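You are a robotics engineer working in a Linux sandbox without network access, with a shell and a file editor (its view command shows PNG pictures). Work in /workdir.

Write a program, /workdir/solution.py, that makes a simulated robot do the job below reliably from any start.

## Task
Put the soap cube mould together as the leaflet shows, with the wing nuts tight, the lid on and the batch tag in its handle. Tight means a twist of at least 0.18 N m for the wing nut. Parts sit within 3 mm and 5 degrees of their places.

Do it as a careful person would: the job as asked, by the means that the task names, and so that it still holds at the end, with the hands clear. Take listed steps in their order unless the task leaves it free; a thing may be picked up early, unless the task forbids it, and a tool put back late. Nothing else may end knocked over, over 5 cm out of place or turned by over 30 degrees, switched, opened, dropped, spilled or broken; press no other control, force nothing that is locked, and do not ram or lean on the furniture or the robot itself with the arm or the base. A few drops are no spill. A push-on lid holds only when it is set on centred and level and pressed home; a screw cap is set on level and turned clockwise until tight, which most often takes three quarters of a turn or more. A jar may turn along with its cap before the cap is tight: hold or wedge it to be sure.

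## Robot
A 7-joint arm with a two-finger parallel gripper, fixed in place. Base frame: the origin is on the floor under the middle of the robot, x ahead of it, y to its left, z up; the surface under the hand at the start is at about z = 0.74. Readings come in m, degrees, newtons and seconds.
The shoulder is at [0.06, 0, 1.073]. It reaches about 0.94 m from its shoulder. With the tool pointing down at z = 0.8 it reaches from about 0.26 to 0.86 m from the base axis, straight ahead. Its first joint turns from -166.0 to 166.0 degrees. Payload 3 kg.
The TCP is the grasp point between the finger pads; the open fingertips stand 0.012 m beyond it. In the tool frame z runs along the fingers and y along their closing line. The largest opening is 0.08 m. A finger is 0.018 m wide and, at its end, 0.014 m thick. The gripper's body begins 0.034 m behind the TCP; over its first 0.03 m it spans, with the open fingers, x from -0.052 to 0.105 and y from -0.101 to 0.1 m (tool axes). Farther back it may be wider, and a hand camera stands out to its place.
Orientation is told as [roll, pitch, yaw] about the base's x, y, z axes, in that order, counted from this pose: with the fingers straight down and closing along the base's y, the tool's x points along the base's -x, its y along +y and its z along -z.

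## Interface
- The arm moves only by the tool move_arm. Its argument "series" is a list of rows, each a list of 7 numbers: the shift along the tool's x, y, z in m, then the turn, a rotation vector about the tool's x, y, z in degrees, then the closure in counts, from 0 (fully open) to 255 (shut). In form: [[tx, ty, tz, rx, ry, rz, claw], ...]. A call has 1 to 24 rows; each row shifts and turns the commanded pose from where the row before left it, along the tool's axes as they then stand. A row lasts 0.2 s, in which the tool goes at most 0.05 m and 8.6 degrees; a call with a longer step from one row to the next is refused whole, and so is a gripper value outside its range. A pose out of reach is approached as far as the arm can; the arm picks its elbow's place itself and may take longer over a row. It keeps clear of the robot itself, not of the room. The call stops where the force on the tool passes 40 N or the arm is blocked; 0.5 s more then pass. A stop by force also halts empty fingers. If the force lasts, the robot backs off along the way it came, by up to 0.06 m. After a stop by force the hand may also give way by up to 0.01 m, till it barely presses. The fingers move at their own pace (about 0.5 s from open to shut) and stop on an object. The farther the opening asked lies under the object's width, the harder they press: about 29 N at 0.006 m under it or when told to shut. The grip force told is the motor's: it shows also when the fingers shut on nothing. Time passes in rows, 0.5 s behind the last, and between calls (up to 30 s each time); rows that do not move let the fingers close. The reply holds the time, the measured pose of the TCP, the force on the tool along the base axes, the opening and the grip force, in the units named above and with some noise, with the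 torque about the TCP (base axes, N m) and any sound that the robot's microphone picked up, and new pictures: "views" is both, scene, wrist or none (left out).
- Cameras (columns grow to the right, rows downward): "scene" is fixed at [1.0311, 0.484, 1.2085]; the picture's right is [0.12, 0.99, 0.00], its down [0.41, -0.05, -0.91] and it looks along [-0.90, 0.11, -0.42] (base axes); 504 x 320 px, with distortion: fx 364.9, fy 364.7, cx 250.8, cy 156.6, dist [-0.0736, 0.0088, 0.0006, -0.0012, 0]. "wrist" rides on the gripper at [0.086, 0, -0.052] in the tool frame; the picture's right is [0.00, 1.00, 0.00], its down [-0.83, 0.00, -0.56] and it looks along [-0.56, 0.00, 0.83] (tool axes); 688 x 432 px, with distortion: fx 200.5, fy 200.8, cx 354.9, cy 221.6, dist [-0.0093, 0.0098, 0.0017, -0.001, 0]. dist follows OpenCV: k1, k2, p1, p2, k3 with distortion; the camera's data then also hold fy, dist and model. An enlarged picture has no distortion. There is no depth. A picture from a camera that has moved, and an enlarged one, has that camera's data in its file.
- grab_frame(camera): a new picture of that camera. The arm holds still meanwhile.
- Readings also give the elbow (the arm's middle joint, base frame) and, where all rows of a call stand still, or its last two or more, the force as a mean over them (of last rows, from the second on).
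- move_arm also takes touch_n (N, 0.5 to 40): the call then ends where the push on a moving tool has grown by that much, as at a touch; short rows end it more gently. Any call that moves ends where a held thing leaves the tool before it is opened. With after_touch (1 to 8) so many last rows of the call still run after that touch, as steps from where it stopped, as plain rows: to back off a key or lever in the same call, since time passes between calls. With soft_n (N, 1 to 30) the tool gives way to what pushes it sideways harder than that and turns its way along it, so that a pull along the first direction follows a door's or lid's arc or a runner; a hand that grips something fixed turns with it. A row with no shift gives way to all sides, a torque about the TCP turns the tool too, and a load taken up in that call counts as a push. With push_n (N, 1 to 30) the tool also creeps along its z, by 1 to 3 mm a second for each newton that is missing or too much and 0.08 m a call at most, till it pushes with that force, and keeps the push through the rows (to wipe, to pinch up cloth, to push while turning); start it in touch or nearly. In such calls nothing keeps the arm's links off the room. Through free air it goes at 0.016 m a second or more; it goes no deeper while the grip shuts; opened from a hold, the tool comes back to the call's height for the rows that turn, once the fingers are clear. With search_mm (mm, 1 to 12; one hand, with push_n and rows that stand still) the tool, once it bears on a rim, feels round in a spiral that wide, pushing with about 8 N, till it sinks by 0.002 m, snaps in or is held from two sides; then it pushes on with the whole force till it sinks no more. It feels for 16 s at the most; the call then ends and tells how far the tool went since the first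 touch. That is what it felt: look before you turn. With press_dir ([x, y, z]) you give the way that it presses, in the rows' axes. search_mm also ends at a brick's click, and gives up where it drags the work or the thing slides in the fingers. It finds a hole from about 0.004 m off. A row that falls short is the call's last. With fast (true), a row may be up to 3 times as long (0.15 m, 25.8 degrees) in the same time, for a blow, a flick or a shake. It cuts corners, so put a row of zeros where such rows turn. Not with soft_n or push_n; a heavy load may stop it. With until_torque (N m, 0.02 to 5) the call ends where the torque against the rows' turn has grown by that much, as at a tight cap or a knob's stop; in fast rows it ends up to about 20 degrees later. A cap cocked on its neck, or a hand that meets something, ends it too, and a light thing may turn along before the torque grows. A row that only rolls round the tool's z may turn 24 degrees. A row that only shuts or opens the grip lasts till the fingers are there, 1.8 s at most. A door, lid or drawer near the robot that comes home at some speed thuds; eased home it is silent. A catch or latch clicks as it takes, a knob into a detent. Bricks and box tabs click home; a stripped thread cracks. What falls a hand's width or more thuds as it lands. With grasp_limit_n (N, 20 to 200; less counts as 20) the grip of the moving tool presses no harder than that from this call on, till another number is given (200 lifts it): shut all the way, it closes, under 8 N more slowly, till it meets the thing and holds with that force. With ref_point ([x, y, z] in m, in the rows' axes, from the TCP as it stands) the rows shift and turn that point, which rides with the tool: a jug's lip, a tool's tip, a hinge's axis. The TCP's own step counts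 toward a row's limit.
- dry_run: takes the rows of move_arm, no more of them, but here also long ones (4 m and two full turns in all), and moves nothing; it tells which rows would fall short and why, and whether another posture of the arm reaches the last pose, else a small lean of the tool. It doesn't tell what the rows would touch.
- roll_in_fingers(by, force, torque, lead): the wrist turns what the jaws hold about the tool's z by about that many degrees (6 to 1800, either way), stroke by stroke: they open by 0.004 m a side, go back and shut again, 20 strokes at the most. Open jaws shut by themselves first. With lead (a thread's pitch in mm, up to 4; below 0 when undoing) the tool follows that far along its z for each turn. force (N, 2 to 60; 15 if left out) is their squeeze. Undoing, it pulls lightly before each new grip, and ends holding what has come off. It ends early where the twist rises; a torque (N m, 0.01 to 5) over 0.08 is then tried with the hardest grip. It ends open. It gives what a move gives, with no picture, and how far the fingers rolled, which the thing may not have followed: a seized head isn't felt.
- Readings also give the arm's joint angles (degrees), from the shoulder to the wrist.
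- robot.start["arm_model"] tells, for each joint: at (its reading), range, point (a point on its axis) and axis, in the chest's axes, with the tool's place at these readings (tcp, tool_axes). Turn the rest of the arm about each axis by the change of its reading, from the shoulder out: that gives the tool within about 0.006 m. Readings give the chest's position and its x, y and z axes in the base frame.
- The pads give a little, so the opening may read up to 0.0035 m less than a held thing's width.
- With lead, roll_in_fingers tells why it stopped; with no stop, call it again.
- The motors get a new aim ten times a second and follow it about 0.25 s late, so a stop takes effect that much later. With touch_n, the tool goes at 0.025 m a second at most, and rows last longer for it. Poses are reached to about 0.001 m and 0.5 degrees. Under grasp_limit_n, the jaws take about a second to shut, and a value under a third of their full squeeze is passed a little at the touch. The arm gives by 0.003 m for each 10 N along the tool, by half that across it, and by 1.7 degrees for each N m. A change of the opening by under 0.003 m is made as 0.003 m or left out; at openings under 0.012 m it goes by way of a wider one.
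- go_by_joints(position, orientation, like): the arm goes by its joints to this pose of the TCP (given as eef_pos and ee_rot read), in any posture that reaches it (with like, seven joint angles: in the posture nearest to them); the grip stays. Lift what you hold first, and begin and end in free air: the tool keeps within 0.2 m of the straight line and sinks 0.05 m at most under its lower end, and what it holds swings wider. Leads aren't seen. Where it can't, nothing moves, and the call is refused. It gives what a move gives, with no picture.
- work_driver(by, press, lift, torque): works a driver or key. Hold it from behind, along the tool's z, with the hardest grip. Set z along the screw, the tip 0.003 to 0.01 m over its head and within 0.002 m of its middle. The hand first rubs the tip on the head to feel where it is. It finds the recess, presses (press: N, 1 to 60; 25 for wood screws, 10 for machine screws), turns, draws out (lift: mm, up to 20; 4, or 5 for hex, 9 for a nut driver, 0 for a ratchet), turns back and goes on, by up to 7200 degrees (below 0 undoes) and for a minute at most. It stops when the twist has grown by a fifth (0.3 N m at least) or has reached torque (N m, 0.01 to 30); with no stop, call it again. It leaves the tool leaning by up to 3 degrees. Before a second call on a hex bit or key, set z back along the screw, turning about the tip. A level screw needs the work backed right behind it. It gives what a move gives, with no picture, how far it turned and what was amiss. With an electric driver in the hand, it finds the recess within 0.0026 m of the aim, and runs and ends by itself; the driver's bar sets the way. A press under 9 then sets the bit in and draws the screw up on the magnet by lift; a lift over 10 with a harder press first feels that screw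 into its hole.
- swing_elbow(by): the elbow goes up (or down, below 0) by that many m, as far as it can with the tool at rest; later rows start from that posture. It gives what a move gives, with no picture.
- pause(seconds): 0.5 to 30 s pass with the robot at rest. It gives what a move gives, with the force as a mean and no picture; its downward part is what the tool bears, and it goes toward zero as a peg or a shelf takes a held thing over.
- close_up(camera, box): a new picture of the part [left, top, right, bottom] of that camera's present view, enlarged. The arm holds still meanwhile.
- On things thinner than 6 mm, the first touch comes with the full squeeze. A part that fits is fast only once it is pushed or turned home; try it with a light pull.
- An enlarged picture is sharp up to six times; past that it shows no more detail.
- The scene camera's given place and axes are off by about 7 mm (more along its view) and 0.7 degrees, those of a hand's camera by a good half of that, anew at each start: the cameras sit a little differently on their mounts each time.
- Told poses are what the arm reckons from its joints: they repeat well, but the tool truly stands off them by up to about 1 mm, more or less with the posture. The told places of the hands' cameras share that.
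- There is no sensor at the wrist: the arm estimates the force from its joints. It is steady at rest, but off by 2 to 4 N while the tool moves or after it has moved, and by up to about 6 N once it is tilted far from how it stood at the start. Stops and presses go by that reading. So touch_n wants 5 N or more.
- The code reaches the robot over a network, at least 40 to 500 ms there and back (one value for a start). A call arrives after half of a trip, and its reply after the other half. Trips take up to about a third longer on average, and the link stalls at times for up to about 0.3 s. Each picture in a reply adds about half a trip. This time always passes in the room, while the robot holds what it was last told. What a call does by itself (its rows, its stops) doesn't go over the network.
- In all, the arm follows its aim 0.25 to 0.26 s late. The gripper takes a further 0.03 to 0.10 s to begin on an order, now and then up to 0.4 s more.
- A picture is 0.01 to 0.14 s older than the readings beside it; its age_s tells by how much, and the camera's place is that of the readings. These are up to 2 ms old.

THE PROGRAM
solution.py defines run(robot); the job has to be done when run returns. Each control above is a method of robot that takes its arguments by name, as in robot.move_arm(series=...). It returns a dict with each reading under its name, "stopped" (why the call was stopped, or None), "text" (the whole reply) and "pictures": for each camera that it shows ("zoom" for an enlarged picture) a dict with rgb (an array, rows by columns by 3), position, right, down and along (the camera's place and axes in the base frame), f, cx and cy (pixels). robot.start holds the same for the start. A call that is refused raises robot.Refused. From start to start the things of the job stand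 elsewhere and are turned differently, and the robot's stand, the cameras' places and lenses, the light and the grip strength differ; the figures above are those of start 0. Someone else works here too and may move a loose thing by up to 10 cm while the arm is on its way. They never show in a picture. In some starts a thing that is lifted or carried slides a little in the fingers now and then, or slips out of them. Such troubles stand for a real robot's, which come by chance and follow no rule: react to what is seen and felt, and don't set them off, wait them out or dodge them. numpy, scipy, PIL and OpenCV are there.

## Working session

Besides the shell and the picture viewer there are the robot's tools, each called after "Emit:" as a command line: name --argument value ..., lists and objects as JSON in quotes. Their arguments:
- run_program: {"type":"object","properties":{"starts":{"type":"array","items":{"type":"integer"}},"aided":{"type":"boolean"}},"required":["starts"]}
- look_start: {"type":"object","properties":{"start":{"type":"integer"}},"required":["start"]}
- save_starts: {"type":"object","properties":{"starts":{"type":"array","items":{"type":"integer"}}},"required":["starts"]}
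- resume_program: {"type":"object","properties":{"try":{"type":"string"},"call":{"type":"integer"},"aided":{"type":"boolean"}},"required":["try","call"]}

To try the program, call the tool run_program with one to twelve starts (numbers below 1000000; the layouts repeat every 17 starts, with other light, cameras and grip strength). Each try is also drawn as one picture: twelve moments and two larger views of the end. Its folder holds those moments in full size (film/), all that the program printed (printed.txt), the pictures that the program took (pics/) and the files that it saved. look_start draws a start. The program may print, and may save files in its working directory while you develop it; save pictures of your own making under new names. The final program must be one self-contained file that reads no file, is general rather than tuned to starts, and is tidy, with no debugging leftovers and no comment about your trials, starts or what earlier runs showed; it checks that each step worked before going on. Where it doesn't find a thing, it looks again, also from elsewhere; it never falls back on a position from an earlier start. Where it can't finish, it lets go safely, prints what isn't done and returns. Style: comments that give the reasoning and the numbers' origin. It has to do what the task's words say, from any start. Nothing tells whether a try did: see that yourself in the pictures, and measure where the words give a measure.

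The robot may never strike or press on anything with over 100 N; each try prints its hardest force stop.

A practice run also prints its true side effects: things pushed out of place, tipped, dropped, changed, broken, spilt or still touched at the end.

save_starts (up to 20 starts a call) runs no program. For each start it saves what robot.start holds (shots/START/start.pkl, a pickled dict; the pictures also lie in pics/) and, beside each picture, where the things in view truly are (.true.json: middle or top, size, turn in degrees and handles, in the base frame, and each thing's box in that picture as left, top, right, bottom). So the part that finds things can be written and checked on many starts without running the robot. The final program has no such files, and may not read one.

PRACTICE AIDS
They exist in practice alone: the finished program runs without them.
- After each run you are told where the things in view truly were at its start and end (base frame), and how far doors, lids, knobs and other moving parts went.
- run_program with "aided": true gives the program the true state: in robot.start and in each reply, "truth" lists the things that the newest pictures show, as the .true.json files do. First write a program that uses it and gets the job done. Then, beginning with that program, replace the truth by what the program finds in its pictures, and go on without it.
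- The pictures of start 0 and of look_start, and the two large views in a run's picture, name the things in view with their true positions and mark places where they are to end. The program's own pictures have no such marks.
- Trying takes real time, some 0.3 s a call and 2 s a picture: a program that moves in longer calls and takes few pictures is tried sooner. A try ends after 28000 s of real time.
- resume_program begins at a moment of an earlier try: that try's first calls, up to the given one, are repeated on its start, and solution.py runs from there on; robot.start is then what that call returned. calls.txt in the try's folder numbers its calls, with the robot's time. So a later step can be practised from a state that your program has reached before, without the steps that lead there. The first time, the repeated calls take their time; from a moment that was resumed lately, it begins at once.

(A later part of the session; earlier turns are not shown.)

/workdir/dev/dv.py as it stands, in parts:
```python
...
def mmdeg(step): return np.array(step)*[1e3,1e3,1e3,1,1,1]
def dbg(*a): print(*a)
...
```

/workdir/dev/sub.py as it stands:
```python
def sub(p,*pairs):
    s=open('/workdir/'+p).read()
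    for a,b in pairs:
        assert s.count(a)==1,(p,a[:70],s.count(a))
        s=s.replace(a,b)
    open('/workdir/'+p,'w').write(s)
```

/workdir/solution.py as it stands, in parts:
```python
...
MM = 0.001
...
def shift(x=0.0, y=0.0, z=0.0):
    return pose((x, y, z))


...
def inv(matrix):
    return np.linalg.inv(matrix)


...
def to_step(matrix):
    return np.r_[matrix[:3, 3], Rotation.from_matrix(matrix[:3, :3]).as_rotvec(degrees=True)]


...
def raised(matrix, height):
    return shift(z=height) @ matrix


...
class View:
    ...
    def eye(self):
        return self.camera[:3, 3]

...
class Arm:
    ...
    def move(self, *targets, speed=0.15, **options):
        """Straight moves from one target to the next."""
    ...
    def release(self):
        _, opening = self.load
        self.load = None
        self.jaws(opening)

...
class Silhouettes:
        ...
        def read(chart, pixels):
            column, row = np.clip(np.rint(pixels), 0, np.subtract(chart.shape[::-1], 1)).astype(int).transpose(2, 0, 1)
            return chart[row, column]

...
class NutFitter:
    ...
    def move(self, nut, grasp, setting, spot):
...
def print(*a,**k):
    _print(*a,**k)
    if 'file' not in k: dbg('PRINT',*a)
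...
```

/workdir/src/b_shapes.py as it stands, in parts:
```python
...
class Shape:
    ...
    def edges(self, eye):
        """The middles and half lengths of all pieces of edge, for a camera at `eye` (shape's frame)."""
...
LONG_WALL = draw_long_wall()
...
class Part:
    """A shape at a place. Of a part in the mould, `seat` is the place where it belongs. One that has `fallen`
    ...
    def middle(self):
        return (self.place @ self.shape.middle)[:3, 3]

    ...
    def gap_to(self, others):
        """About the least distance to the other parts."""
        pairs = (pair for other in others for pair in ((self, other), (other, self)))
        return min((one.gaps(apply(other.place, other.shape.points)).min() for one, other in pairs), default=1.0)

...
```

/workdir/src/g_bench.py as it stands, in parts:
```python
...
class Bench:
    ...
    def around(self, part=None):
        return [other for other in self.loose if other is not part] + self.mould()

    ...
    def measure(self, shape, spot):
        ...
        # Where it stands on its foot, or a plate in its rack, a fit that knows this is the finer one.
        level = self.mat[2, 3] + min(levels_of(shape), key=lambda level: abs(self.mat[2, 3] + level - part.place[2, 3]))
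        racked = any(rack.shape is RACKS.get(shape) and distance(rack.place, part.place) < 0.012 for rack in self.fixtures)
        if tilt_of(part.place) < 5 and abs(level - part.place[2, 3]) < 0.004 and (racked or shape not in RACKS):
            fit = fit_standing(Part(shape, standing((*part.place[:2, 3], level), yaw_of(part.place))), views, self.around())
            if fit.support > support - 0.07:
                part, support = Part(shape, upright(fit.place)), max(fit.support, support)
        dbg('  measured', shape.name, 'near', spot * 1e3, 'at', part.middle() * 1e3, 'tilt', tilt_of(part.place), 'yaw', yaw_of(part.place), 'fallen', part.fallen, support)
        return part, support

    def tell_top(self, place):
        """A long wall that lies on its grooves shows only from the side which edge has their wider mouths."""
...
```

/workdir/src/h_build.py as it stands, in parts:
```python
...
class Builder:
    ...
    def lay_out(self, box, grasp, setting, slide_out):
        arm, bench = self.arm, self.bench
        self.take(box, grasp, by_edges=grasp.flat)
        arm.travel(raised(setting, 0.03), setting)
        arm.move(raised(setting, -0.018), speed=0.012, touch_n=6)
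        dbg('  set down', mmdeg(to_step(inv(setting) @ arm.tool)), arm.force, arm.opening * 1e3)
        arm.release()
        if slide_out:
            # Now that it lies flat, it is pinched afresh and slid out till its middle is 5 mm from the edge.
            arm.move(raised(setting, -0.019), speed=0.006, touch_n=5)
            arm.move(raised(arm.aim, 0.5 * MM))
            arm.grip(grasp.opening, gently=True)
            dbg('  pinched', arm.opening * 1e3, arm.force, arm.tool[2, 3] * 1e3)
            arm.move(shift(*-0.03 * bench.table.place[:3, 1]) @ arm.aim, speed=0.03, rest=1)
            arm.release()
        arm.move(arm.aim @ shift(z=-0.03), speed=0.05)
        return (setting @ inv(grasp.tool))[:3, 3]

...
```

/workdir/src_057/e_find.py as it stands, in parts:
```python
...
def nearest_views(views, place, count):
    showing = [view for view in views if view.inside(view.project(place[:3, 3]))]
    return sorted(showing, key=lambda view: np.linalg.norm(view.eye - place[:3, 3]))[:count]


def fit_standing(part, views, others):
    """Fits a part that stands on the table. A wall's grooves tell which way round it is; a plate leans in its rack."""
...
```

View /workdir/runs/062_start3/film.png

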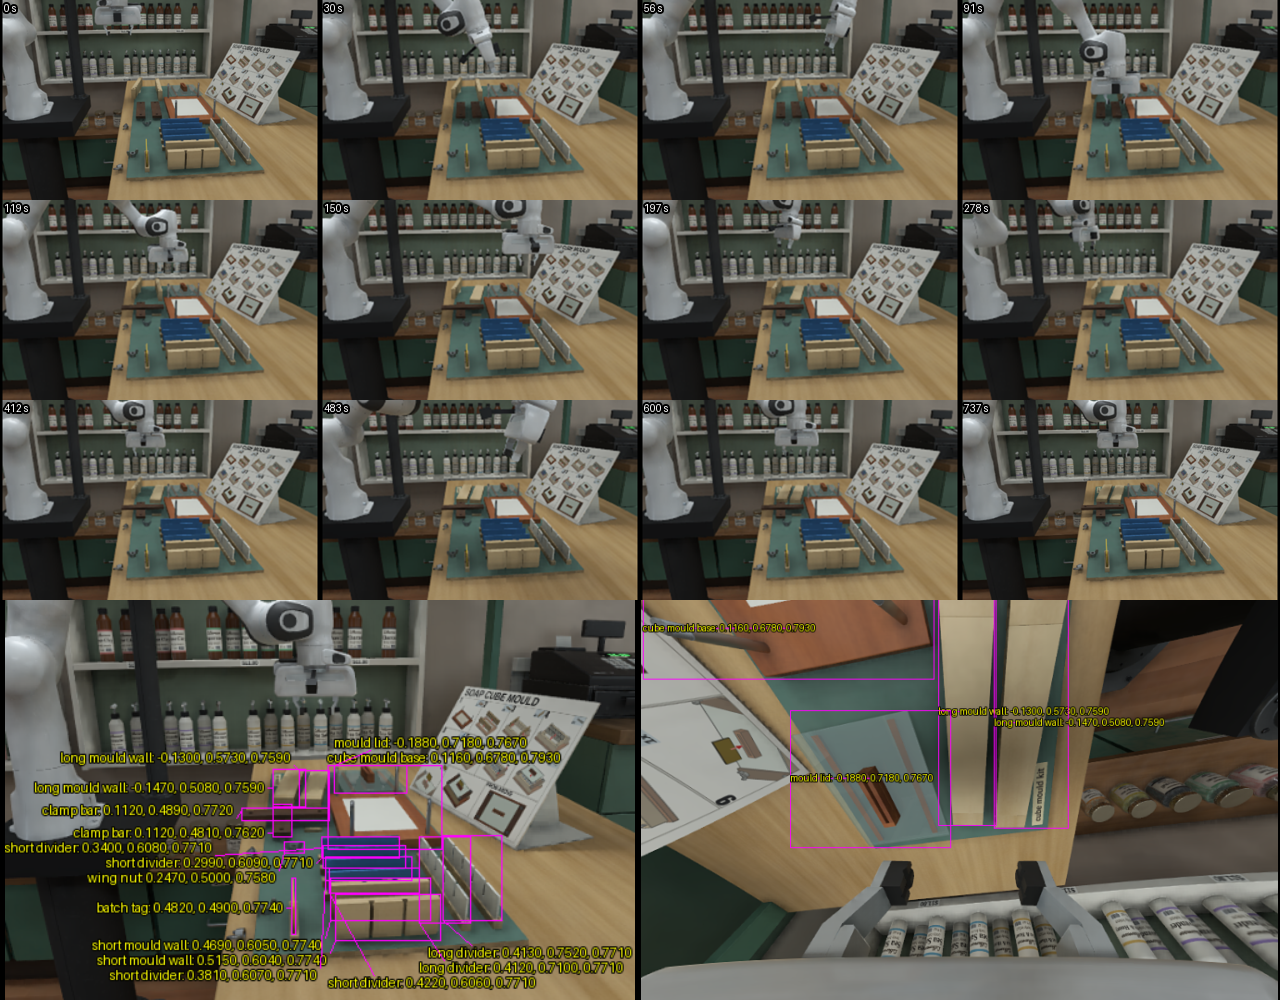

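```bash
cd /workdir && sed -n 13,54p runs/062_start3/dbg.txt | cut -c1-170; echo; sed -n 66,74p runs/062_start7/dbg.txt | cut -c1-260; grep -n "def find_parts" -A32 src/e_find.py
```

```text
[67|36] INJECTED TOPPLE 0.09 26
[71|36] PRINT injected long wall; looking again
[75|40]   mould again [ 0.45  0.24 -0.2   0.06 -0.07  0.03] [np.float64(0.94), np.float64(0.94), np.float64(0.55), np.float64(0.57)]
[79|41]   mould [-0.47 -0.09  0.08  0.06 -0.04 -0.02] 0.9 | part [-1.02  0.67 -0.66 -0.68 -0.39  0.17] 0.32 384
[79|42]   mould [-0.47 -0.08  0.07  0.05 -0.04 -0.02] 0.9 | part [-1.57  0.92 -4.34 -0.29  0.09  0.21] 0.34 405
[79|43]   mould [-0.46 -0.09  0.06  0.05 -0.03 -0.03] 0.89 | part [-1.09  0.62  0.16 -0.23 -1.65  0.41] 0.28 407
[79|44]   mould [-0.46 -0.11  0.07  0.08 -0.03 -0.03] 0.89 | part [ 0.55  0.23 -6.35 -0.06 -2.66  0.45] 0.26 416
[79|45]   mould [-0.43 -0.11 -0.04 -0.   -0.   -0.05] 0.9 | part [-2.5   1.06 -3.98 -1.28  0.37  0.23] 0.35 459
[79|46]   mould [-0.43 -0.17  0.01  0.09 -0.   -0.05] 0.9 | part [ 0.41 -0.37 -0.64 -0.44 -0.85  0.03] 0.26 355
[79|47]   mould [-0.39 -0.36 -0.19  0.13  0.03 -0.08] 0.9 | part [-0.37  0.07 -6.27  0.65  2.03  0.22] 0.25 325
[79|47]   in seat [-2.12  1.16 36.07 -1.27  0.37  0.27] 0.35
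[97|48]   mat [0.57 0.71 0.   0.   0.   0.04]
[108|131]   measured long wall near [-209.75  469.18  773.96] at [-210.19  469.38  774.29] tilt 0.0 yaw 171.35 fallen False 0.88
[108|131] survey 6 views, missing ['wing nut']
[108|131] PRINT the hand finds no room at the long wall; looking again
[111|135]   mould again [ 0.38  0.18 -0.14  0.03 -0.06  0.02] [np.float64(0.93), np.float64(0.93), np.float64(0.54), np.float64(0.56)]
[115|136]   mould [-0.16 -0.39  0.01  0.06 -0.08  0.04] 0.9 | part [-0.45  0.56 -1.04 -0.65 -0.42  0.09] 0.29 370
[115|137]   mould [-0.15 -0.37  0.01  0.04 -0.07  0.03] 0.9 | part [-0.53  0.16 -3.75 -0.95 -1.85  0.32] 0.32 387
[115|138]   mould [-0.15 -0.35  0.01  0.02 -0.06  0.03] 0.89 | part [-0.25 -0.15 -0.41 -1.53 -1.84  0.42] 0.31 409
[115|139]   mould [-0.09 -0.53 -0.21  0.04 -0.   -0.01] 0.9 | part [-1.17  1.11  4.15 -1.   -0.19 -0.06] 0.36 439
[115|140]   mould [-0.14 -0.45 -0.03  0.1  -0.06  0.03] 0.9 | part [-0.92  0.61  4.9   0.2  -2.3  -0.18] 0.24 387
[115|141]   mould [-0.15 -0.39  0.01  0.05 -0.06  0.03] 0.9 | part [-0.09 -0.25 -1.41 -0.12  1.12  0.16] 0.24 352
[115|142]   mould [-0.09 -0.65 -0.25  0.13 -0.01 -0.  ] 0.9 | part [ 0.07 -0.77  0.95  0.86 -2.33 -0.1 ] 0.23 303
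[115|142]   in seat [-1.09  1.67 32.31 -1.04 -0.19 -0.05] 0.36
[130|143]   mat [ 0.07 -0.25  0.    0.    0.   -0.02]
[141|226]   measured long wall near [-209.83  469.17  774.36] at [-210.01  469.35  774.36] tilt 0.0 yaw 171.35 fallen False 0.88
[141|226] survey 5 views, missing ['wing nut']
[141|226] PRINT the hand finds no room at the long wall; looking again
[144|230]   mould again [ 0.12  0.58 -0.12  0.04 -0.09  0.01] [np.float64(0.93), np.float64(0.93), np.float64(0.54), np.float64(0.49)]
[148|231]   mould [-0.29 -0.44 -0.24  0.07 -0.04 -0.  ] 0.89 | part [-0.47  0.31 -1.05 -0.97 -0.72  0.07] 0.32 382
[148|232]   mould [-0.29 -0.46 -0.27  0.06 -0.05  0.  ] 0.89 | part [-0.85  0.56 -5.09 -0.58 -0.44  0.12] 0.32 384
[148|233]   mould [-0.29 -0.46 -0.27  0.06 -0.05 -0.  ] 0.89 | part [-1.62  0.66 -5.43 -0.98  1.18  0.01] 0.3 413
[148|234]   mould [-0.26 -0.46 -0.33  0.04 -0.02 -0.03] 0.9 | part [-1.68  1.12  5.06 -1.1   0.69 -0.02] 0.34 432
[148|235]   mould [-0.24 -0.54 -0.42  0.04  0.01 -0.04] 0.9 | part [-1.87  0.68 -4.39 -1.23  0.24  0.11] 0.33 430
[148|236]   mould [-0.29 -0.48 -0.25  0.09 -0.04  0.  ] 0.9 | part [ 0.5   0.06 -1.75 -0.03 -1.41 -0.13] 0.26 356
[148|237]   mould [-0.25 -0.69 -0.47  0.13 -0.   -0.02] 0.9 | part [ 0.07  0.56 -7.32  0.98  2.04  0.03] 0.27 327
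[148|237]   in seat [-1.44  1.6  33.34 -1.14  0.71  0.01] 0.34
[166|238]   mat [0.09 0.23 0.   0.   0.   0.01]
[177|321]   measured long wall near [-209.66  469.27  773.97] at [-210.05  469.18  774.3 ] tilt 0.0 yaw 171.36 fallen False 0.92
[177|321] survey 6 views, missing ['wing nut']
[177|321] PRINT GAVE UP long wall the hand finds no room at the long wall
[177|321] ===== long wall grasp 0 0 0 45.0 yaw 171 way 0.0  t 380.6

[226|376]   measured long wall near [-32.93 604.2  769.79] at [-31.9  604.8  762.98] tilt 90.07 yaw -178.12 fallen True 0.88
[226|376] survey 5 views, missing ['wing nut']
[226|376] ===== lay out long wall on face True stays True grasp 0 0 0 17.0 yaw -178
[232|376]   at ground [-0.01 -0.5   4.28 -0.17  0.07  0.18] [ 0.1 -0.6  0.9]
[234|376]   lifted 50.0 [ 0.2 -0.9 -2.2] [ 0.02 -0.26 -0.21]
[238|376]   set down [ 0.38  0.01 16.26 -0.    0.   -0.02] [ 0.5 -0.8  3.7] 50.0
[239|376]    stopped: stopped in row 1: the force on the tool passed its limit at 40 N (the  [-0.2 -0.8  1.1] [ 0.05 -0.28  0.1 ] 61.0
[251|377]   mat [ 0.29 -0.02 -0.    0.   -0.    0.06]
[251|429]   measured long wall near [646.92 456.66 751.46] at [647.39 456.64 750.05] tilt 90.02 yaw -172.65 fallen True 0.83
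107:def find_parts(shape, views, floor, half_size, white, known):
108-    """The parts of a shape that stand on this floor (a pose) and in no known part, the clearest first."""
109-    chart, known = LevelMap(views, raised(floor, TOP_FACES[shape][0] * MM), half_size), list(known)
110-    for place in itertools.islice(chart.guesses(shape, white), 10):
111-        if Part(shape, place).gap_to(known) > -MM:
112-            fit = fit_standing(Part(shape, place), nearest_views(views, place, 2), known)
113-            if fit.support > 0.6:
114-                known.append(Part(shape, upright(fit.place)))
115-                yield known[-1]
116-
117-
118-MAT_THICKNESS, REST_HEIGHT, RACK_HEIGHT = 9 * MM, 8 * MM, 12 * MM
119-STEEL, MAT, TABLE_TOP = (0, 0, -0.5), (-0.24, -0.04, -0.8), (0.18, -0.28, -0.4)
120-NUT_MIDDLE = shift(z=9 * MM)
121-NUT_HULL = NUT.points[ConvexHull(NUT.points).vertices]
122-
123-
124-def find_mat_and_table(views, floor, half_size, white):
125-    """The mat, which lies in this floor (a pose), and the table, from its front edge at the mat's right-hand end."""
126-    chart = LevelMap(views, floor, half_size)
127-    patch = apply(inv(floor), chart.largest_patch(chart.likeness(MAT, white, 0.07)))
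128-    yaw = min(np.arange(-15, 15, 0.2), key=lambda yaw: np.prod(np.ptp(apply(turn('z', -yaw), patch)[:, :2], axis=0)))
129-    frame, patch = floor @ standing((0, 0, -MAT_THICKNESS), yaw), apply(turn('z', -yaw), patch)
130-    low, high = patch.min(axis=0), patch.max(axis=0)
131-    mat = Part(draw_plain('mat', np.r_[(high - low)[:2], MAT_THICKNESS] / MM, 25), frame @ shift(*(low + high)[:2] / 2))
132-    # The mat lies about 40 mm from the edge.
133-    table = Part(TABLE_SLAB, frame @ shift(high[0], low[1] - 0.04))
134-    edge = Freedom([table], (0, 0.03, 0, 0, 0, 2), (0, 0.035, 0, 0, 0, 3), table.place @ shift(0.1))
135-    fit = Fit(nearest_views(views, edge.pivot, 1), [edge])
136-    dbg('  mat', low[:2] * 1e3, high[:2] * 1e3, yaw, 'table edge', mmdeg(edge.step)[[1, 5]], fit.support)
137-    return mat, Part(TABLE_SLAB, fit.place)
138-
139-
```

```bash
cd /workdir && grep -n "^class Part" -A62 src/b_shapes.py; sed -n 60,106p src/e_find.py; sed -n 232,240p runs/062_start7/calls.txt | cut -c1-200
```

```text
266:class Part:
267-    """A shape at a place. Of a part in the mould, `seat` is the place where it belongs. One that has `fallen`
268-    may lie any way; all others stand on their foot."""
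269-
270-    def __init__(self, shape, place, seat=None, fallen=False):
271-        self.shape, self.place, self.seat, self.fallen = shape, place, seat, fallen
272-
273-    def middle(self):
274-        return (self.place @ self.shape.middle)[:3, 3]
275-
276-    def corners(self):
277-        return apply(self.place, self.shape.corners())
278-
279-    def stands_over(self, point, margin):
280-        return np.max(ConvexHull(self.corners()[:, :2]).equations @ (*point[:2], 1)) < margin
281-
282-    def solids(self):
283-        """The solids as faces (a, b, c, d); inside is where all of a solid's faces give less than zero."""
284-        return self.shape.solids @ inv(self.place)
285-
286-    def gaps(self, points):
287-        """About how far each point is from the part; below zero it is inside."""
288-        solids = self.solids()
289-        depths = (points @ solids[..., :3].reshape(-1, 3).T).reshape(len(points), -1, Shape.FACES) + solids[..., 3]
290-        return depths.max(axis=2).min(axis=1)
291-
292-    def gap_to(self, others):
293-        """About the least distance to the other parts."""
294-        pairs = (pair for other in others for pair in ((self, other), (other, self)))
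295-        return min((one.gaps(apply(other.place, other.shape.points)).min() for one, other in pairs), default=1.0)
296-
297-    def moved(self, slide):
298-        return Part(self.shape, shift(*slide) @ self.place, fallen=True)
    def mean_over(self, chart, points, values):
        """For each spot: the mean of the chart at these points around it, each times its value."""
        cells = np.rint(points[:, 1::-1] / self.PITCH).astype(int)
        half = np.abs(cells).max(axis=0)
        kernel = np.zeros(2 * half + 1, np.float32)
        np.add.at(kernel, tuple((cells + half).T), values / len(cells))
        return cv2.filter2D(chart, -1, kernel, borderType=cv2.BORDER_CONSTANT)

    def guesses(self, shape, white, tolerance=0.1):
        """Places for a part whose top face lies in this plane, the likeliest first."""
        level, half_length, y = np.array(TOP_FACES[shape]) * MM
        on_top = (np.abs(shape.points[:, 2] - level) < MM) & (shape.reaches[:, 2] == 0)
        outline, along = shape.points[on_top], shape.reaches[on_top]
        # An edge's colour step lies across it, hence the minus.
        facing = -np.cos(2 * np.arctan2(along[:, 1], along[:, 0]))
        inside = np.array(list(itertools.product(np.linspace(-half_length, half_length, 15), (-y, y), [0])))
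        alike = self.likeness(TONES[shape], white, tolerance)
        # The ends of the face move by 3 mm from one yaw to the next.
        yaws = np.linspace(0, 180, 2 * int(np.pi / 2 * np.abs(outline[:, 0]).max() / (3 * MM)), endpoint=False)
        best, best_yaw = np.zeros(alike.shape), np.zeros(alike.shape)
        for yaw in yaws:
            edges = np.real(self.edges * np.exp(-2j * np.radians(yaw))).astype(np.float32)
            score = (self.mean_over(edges, apply(turn('z', yaw), outline), facing)
                     * self.mean_over(alike, apply(turn('z', yaw), inside), 1.0))
            best_yaw[score > best] = yaw
            best = np.maximum(best, score)
        while best.max() > 0.04:
            spot = np.unravel_index(np.argmax(best), best.shape)
            place = standing(self.points[spot] - (0, 0, level), yaw_of(self.corner) + best_yaw[spot])
            yield place
            best[np.all(np.abs(apply(inv(place), self.points)[..., :2]) < (half_length / 2, 0.012), axis=-1)] = 0


def nearest_views(views, place, count):
    showing = [view for view in views if view.inside(view.project(place[:3, 3]))]
    return sorted(showing, key=lambda view: np.linalg.norm(view.eye - place[:3, 3]))[:count]


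def fit_standing(part, views, others):
    """Fits a part that stands on the table. A wall's grooves tell which way round it is; a plate leans in its rack."""
    spread = (0.005, 0.005, 0.7 * MM, 3 if part.shape in RACKS else 0.2, 0.3, 1.5)
    ways = BOTH_WAYS if part.shape in (LONG_WALL, SHORT_WALL) else BOTH_WAYS[:1]
    others = [*others, Part(RACK_SCREEN, part.place)] if part.shape in RACKS else others
    fits = (fit_part(Part(part.shape, part.place @ way), views, spread, (0.009, 0.009, 0, 0, 0, 2), others) for way in ways)
    return max(fits, key=lambda fit: fit.support)


232 492.4 s move_arm
233 493.9 s move_arm
234 495.6 s move_arm
235 497.6 s move_arm
236 501.1 s go_by_joints
237 504.1 s move_arm
238 509.1 s move_arm
239 510.5 s move_arm
240 512.2 s move_arm
```

```bash
cd /workdir && python3 - <<'E'
exec(open('/workdir/dev/dv.py').read())
for d in (0,.0005,.001,.002): print(d, round(Part(LONG_WALL,shift(d,d)).gap_to([Part(LONG_WALL,np.eye(4))])*1e3,2))
E
python3 - <<'E'
exec(open('/workdir/dev/sub.py').read())
sub('src/b_shapes.py',("""    def moved(self, slide):
""","""    def is_among(self, others):
        \"\"\"Whether it is one of the others over again. That shows in no gap, as the two then share all their edges.\"\"\"
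        return any(np.linalg.norm(self.middle() - other.middle()) < 5 * MM for other in others)

    def moved(self, slide):
"""))
sub('src/e_find.py',("""        if Part(shape, place).gap_to(known) > -MM:
            fit = fit_standing(Part(shape, place), nearest_views(views, place, 2), known)
            if fit.support > 0.6:
""","""        guess = Part(shape, place)
        if guess.gap_to(known) > -MM and not guess.is_among(known):
            fit = fit_standing(guess, nearest_views(views, place, 2), known)
            if fit.support > 0.6 and not Part(shape, fit.place).is_among(known):
"""))
sub('src/g_bench.py',("""        return part, support

    def tell_top""","""        return (None, 0) if part.is_among(self.around()) else (part, support)

    def tell_top"""))
sub('src/h_build.py',("""        dbg('  set down', mmdeg(to_step(inv(setting) @ arm.tool)), arm.force, arm.opening * 1e3)
        arm.release()
""","""        dbg('  set down', mmdeg(to_step(inv(setting) @ arm.tool)), arm.force, arm.opening * 1e3)
        arm.move(raised(arm.aim, MM))  # or the fingertips would scrape the table as they open
        arm.release()
"""))
E
grep -n "measure(" src/*.py; python3 dev/build.py && python3 -c "import ast;ast.parse(open('solution.py').read())" && grep -c "INJECT" solution.py
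```

```text
0 0.15
0.0005 -0.35
0.001 -0.85
0.002 -1.85
src/g_bench.py:179:                part, support = self.measure(shape, spot)
src/g_bench.py:188:    def measure(self, shape, spot):
src/h_build.py:219:        found, support = self.bench.measure(part.shape, spot)
0
```

```bash
cd /workdir && python3 - <<'E'
exec(open('/workdir/dev/sub.py').read())
sub('src/b_shapes.py',("return any(np.linalg.norm(self.middle() - other.middle()) < 5 * MM for other in others)","return any(other.shape is self.shape and np.linalg.norm(self.middle() - other.middle()) < 5 * MM for other in others)"))
E
python3 dev/build.py && rm -rf src_063 && cp -r src src_063
```

```text
(no output)
```

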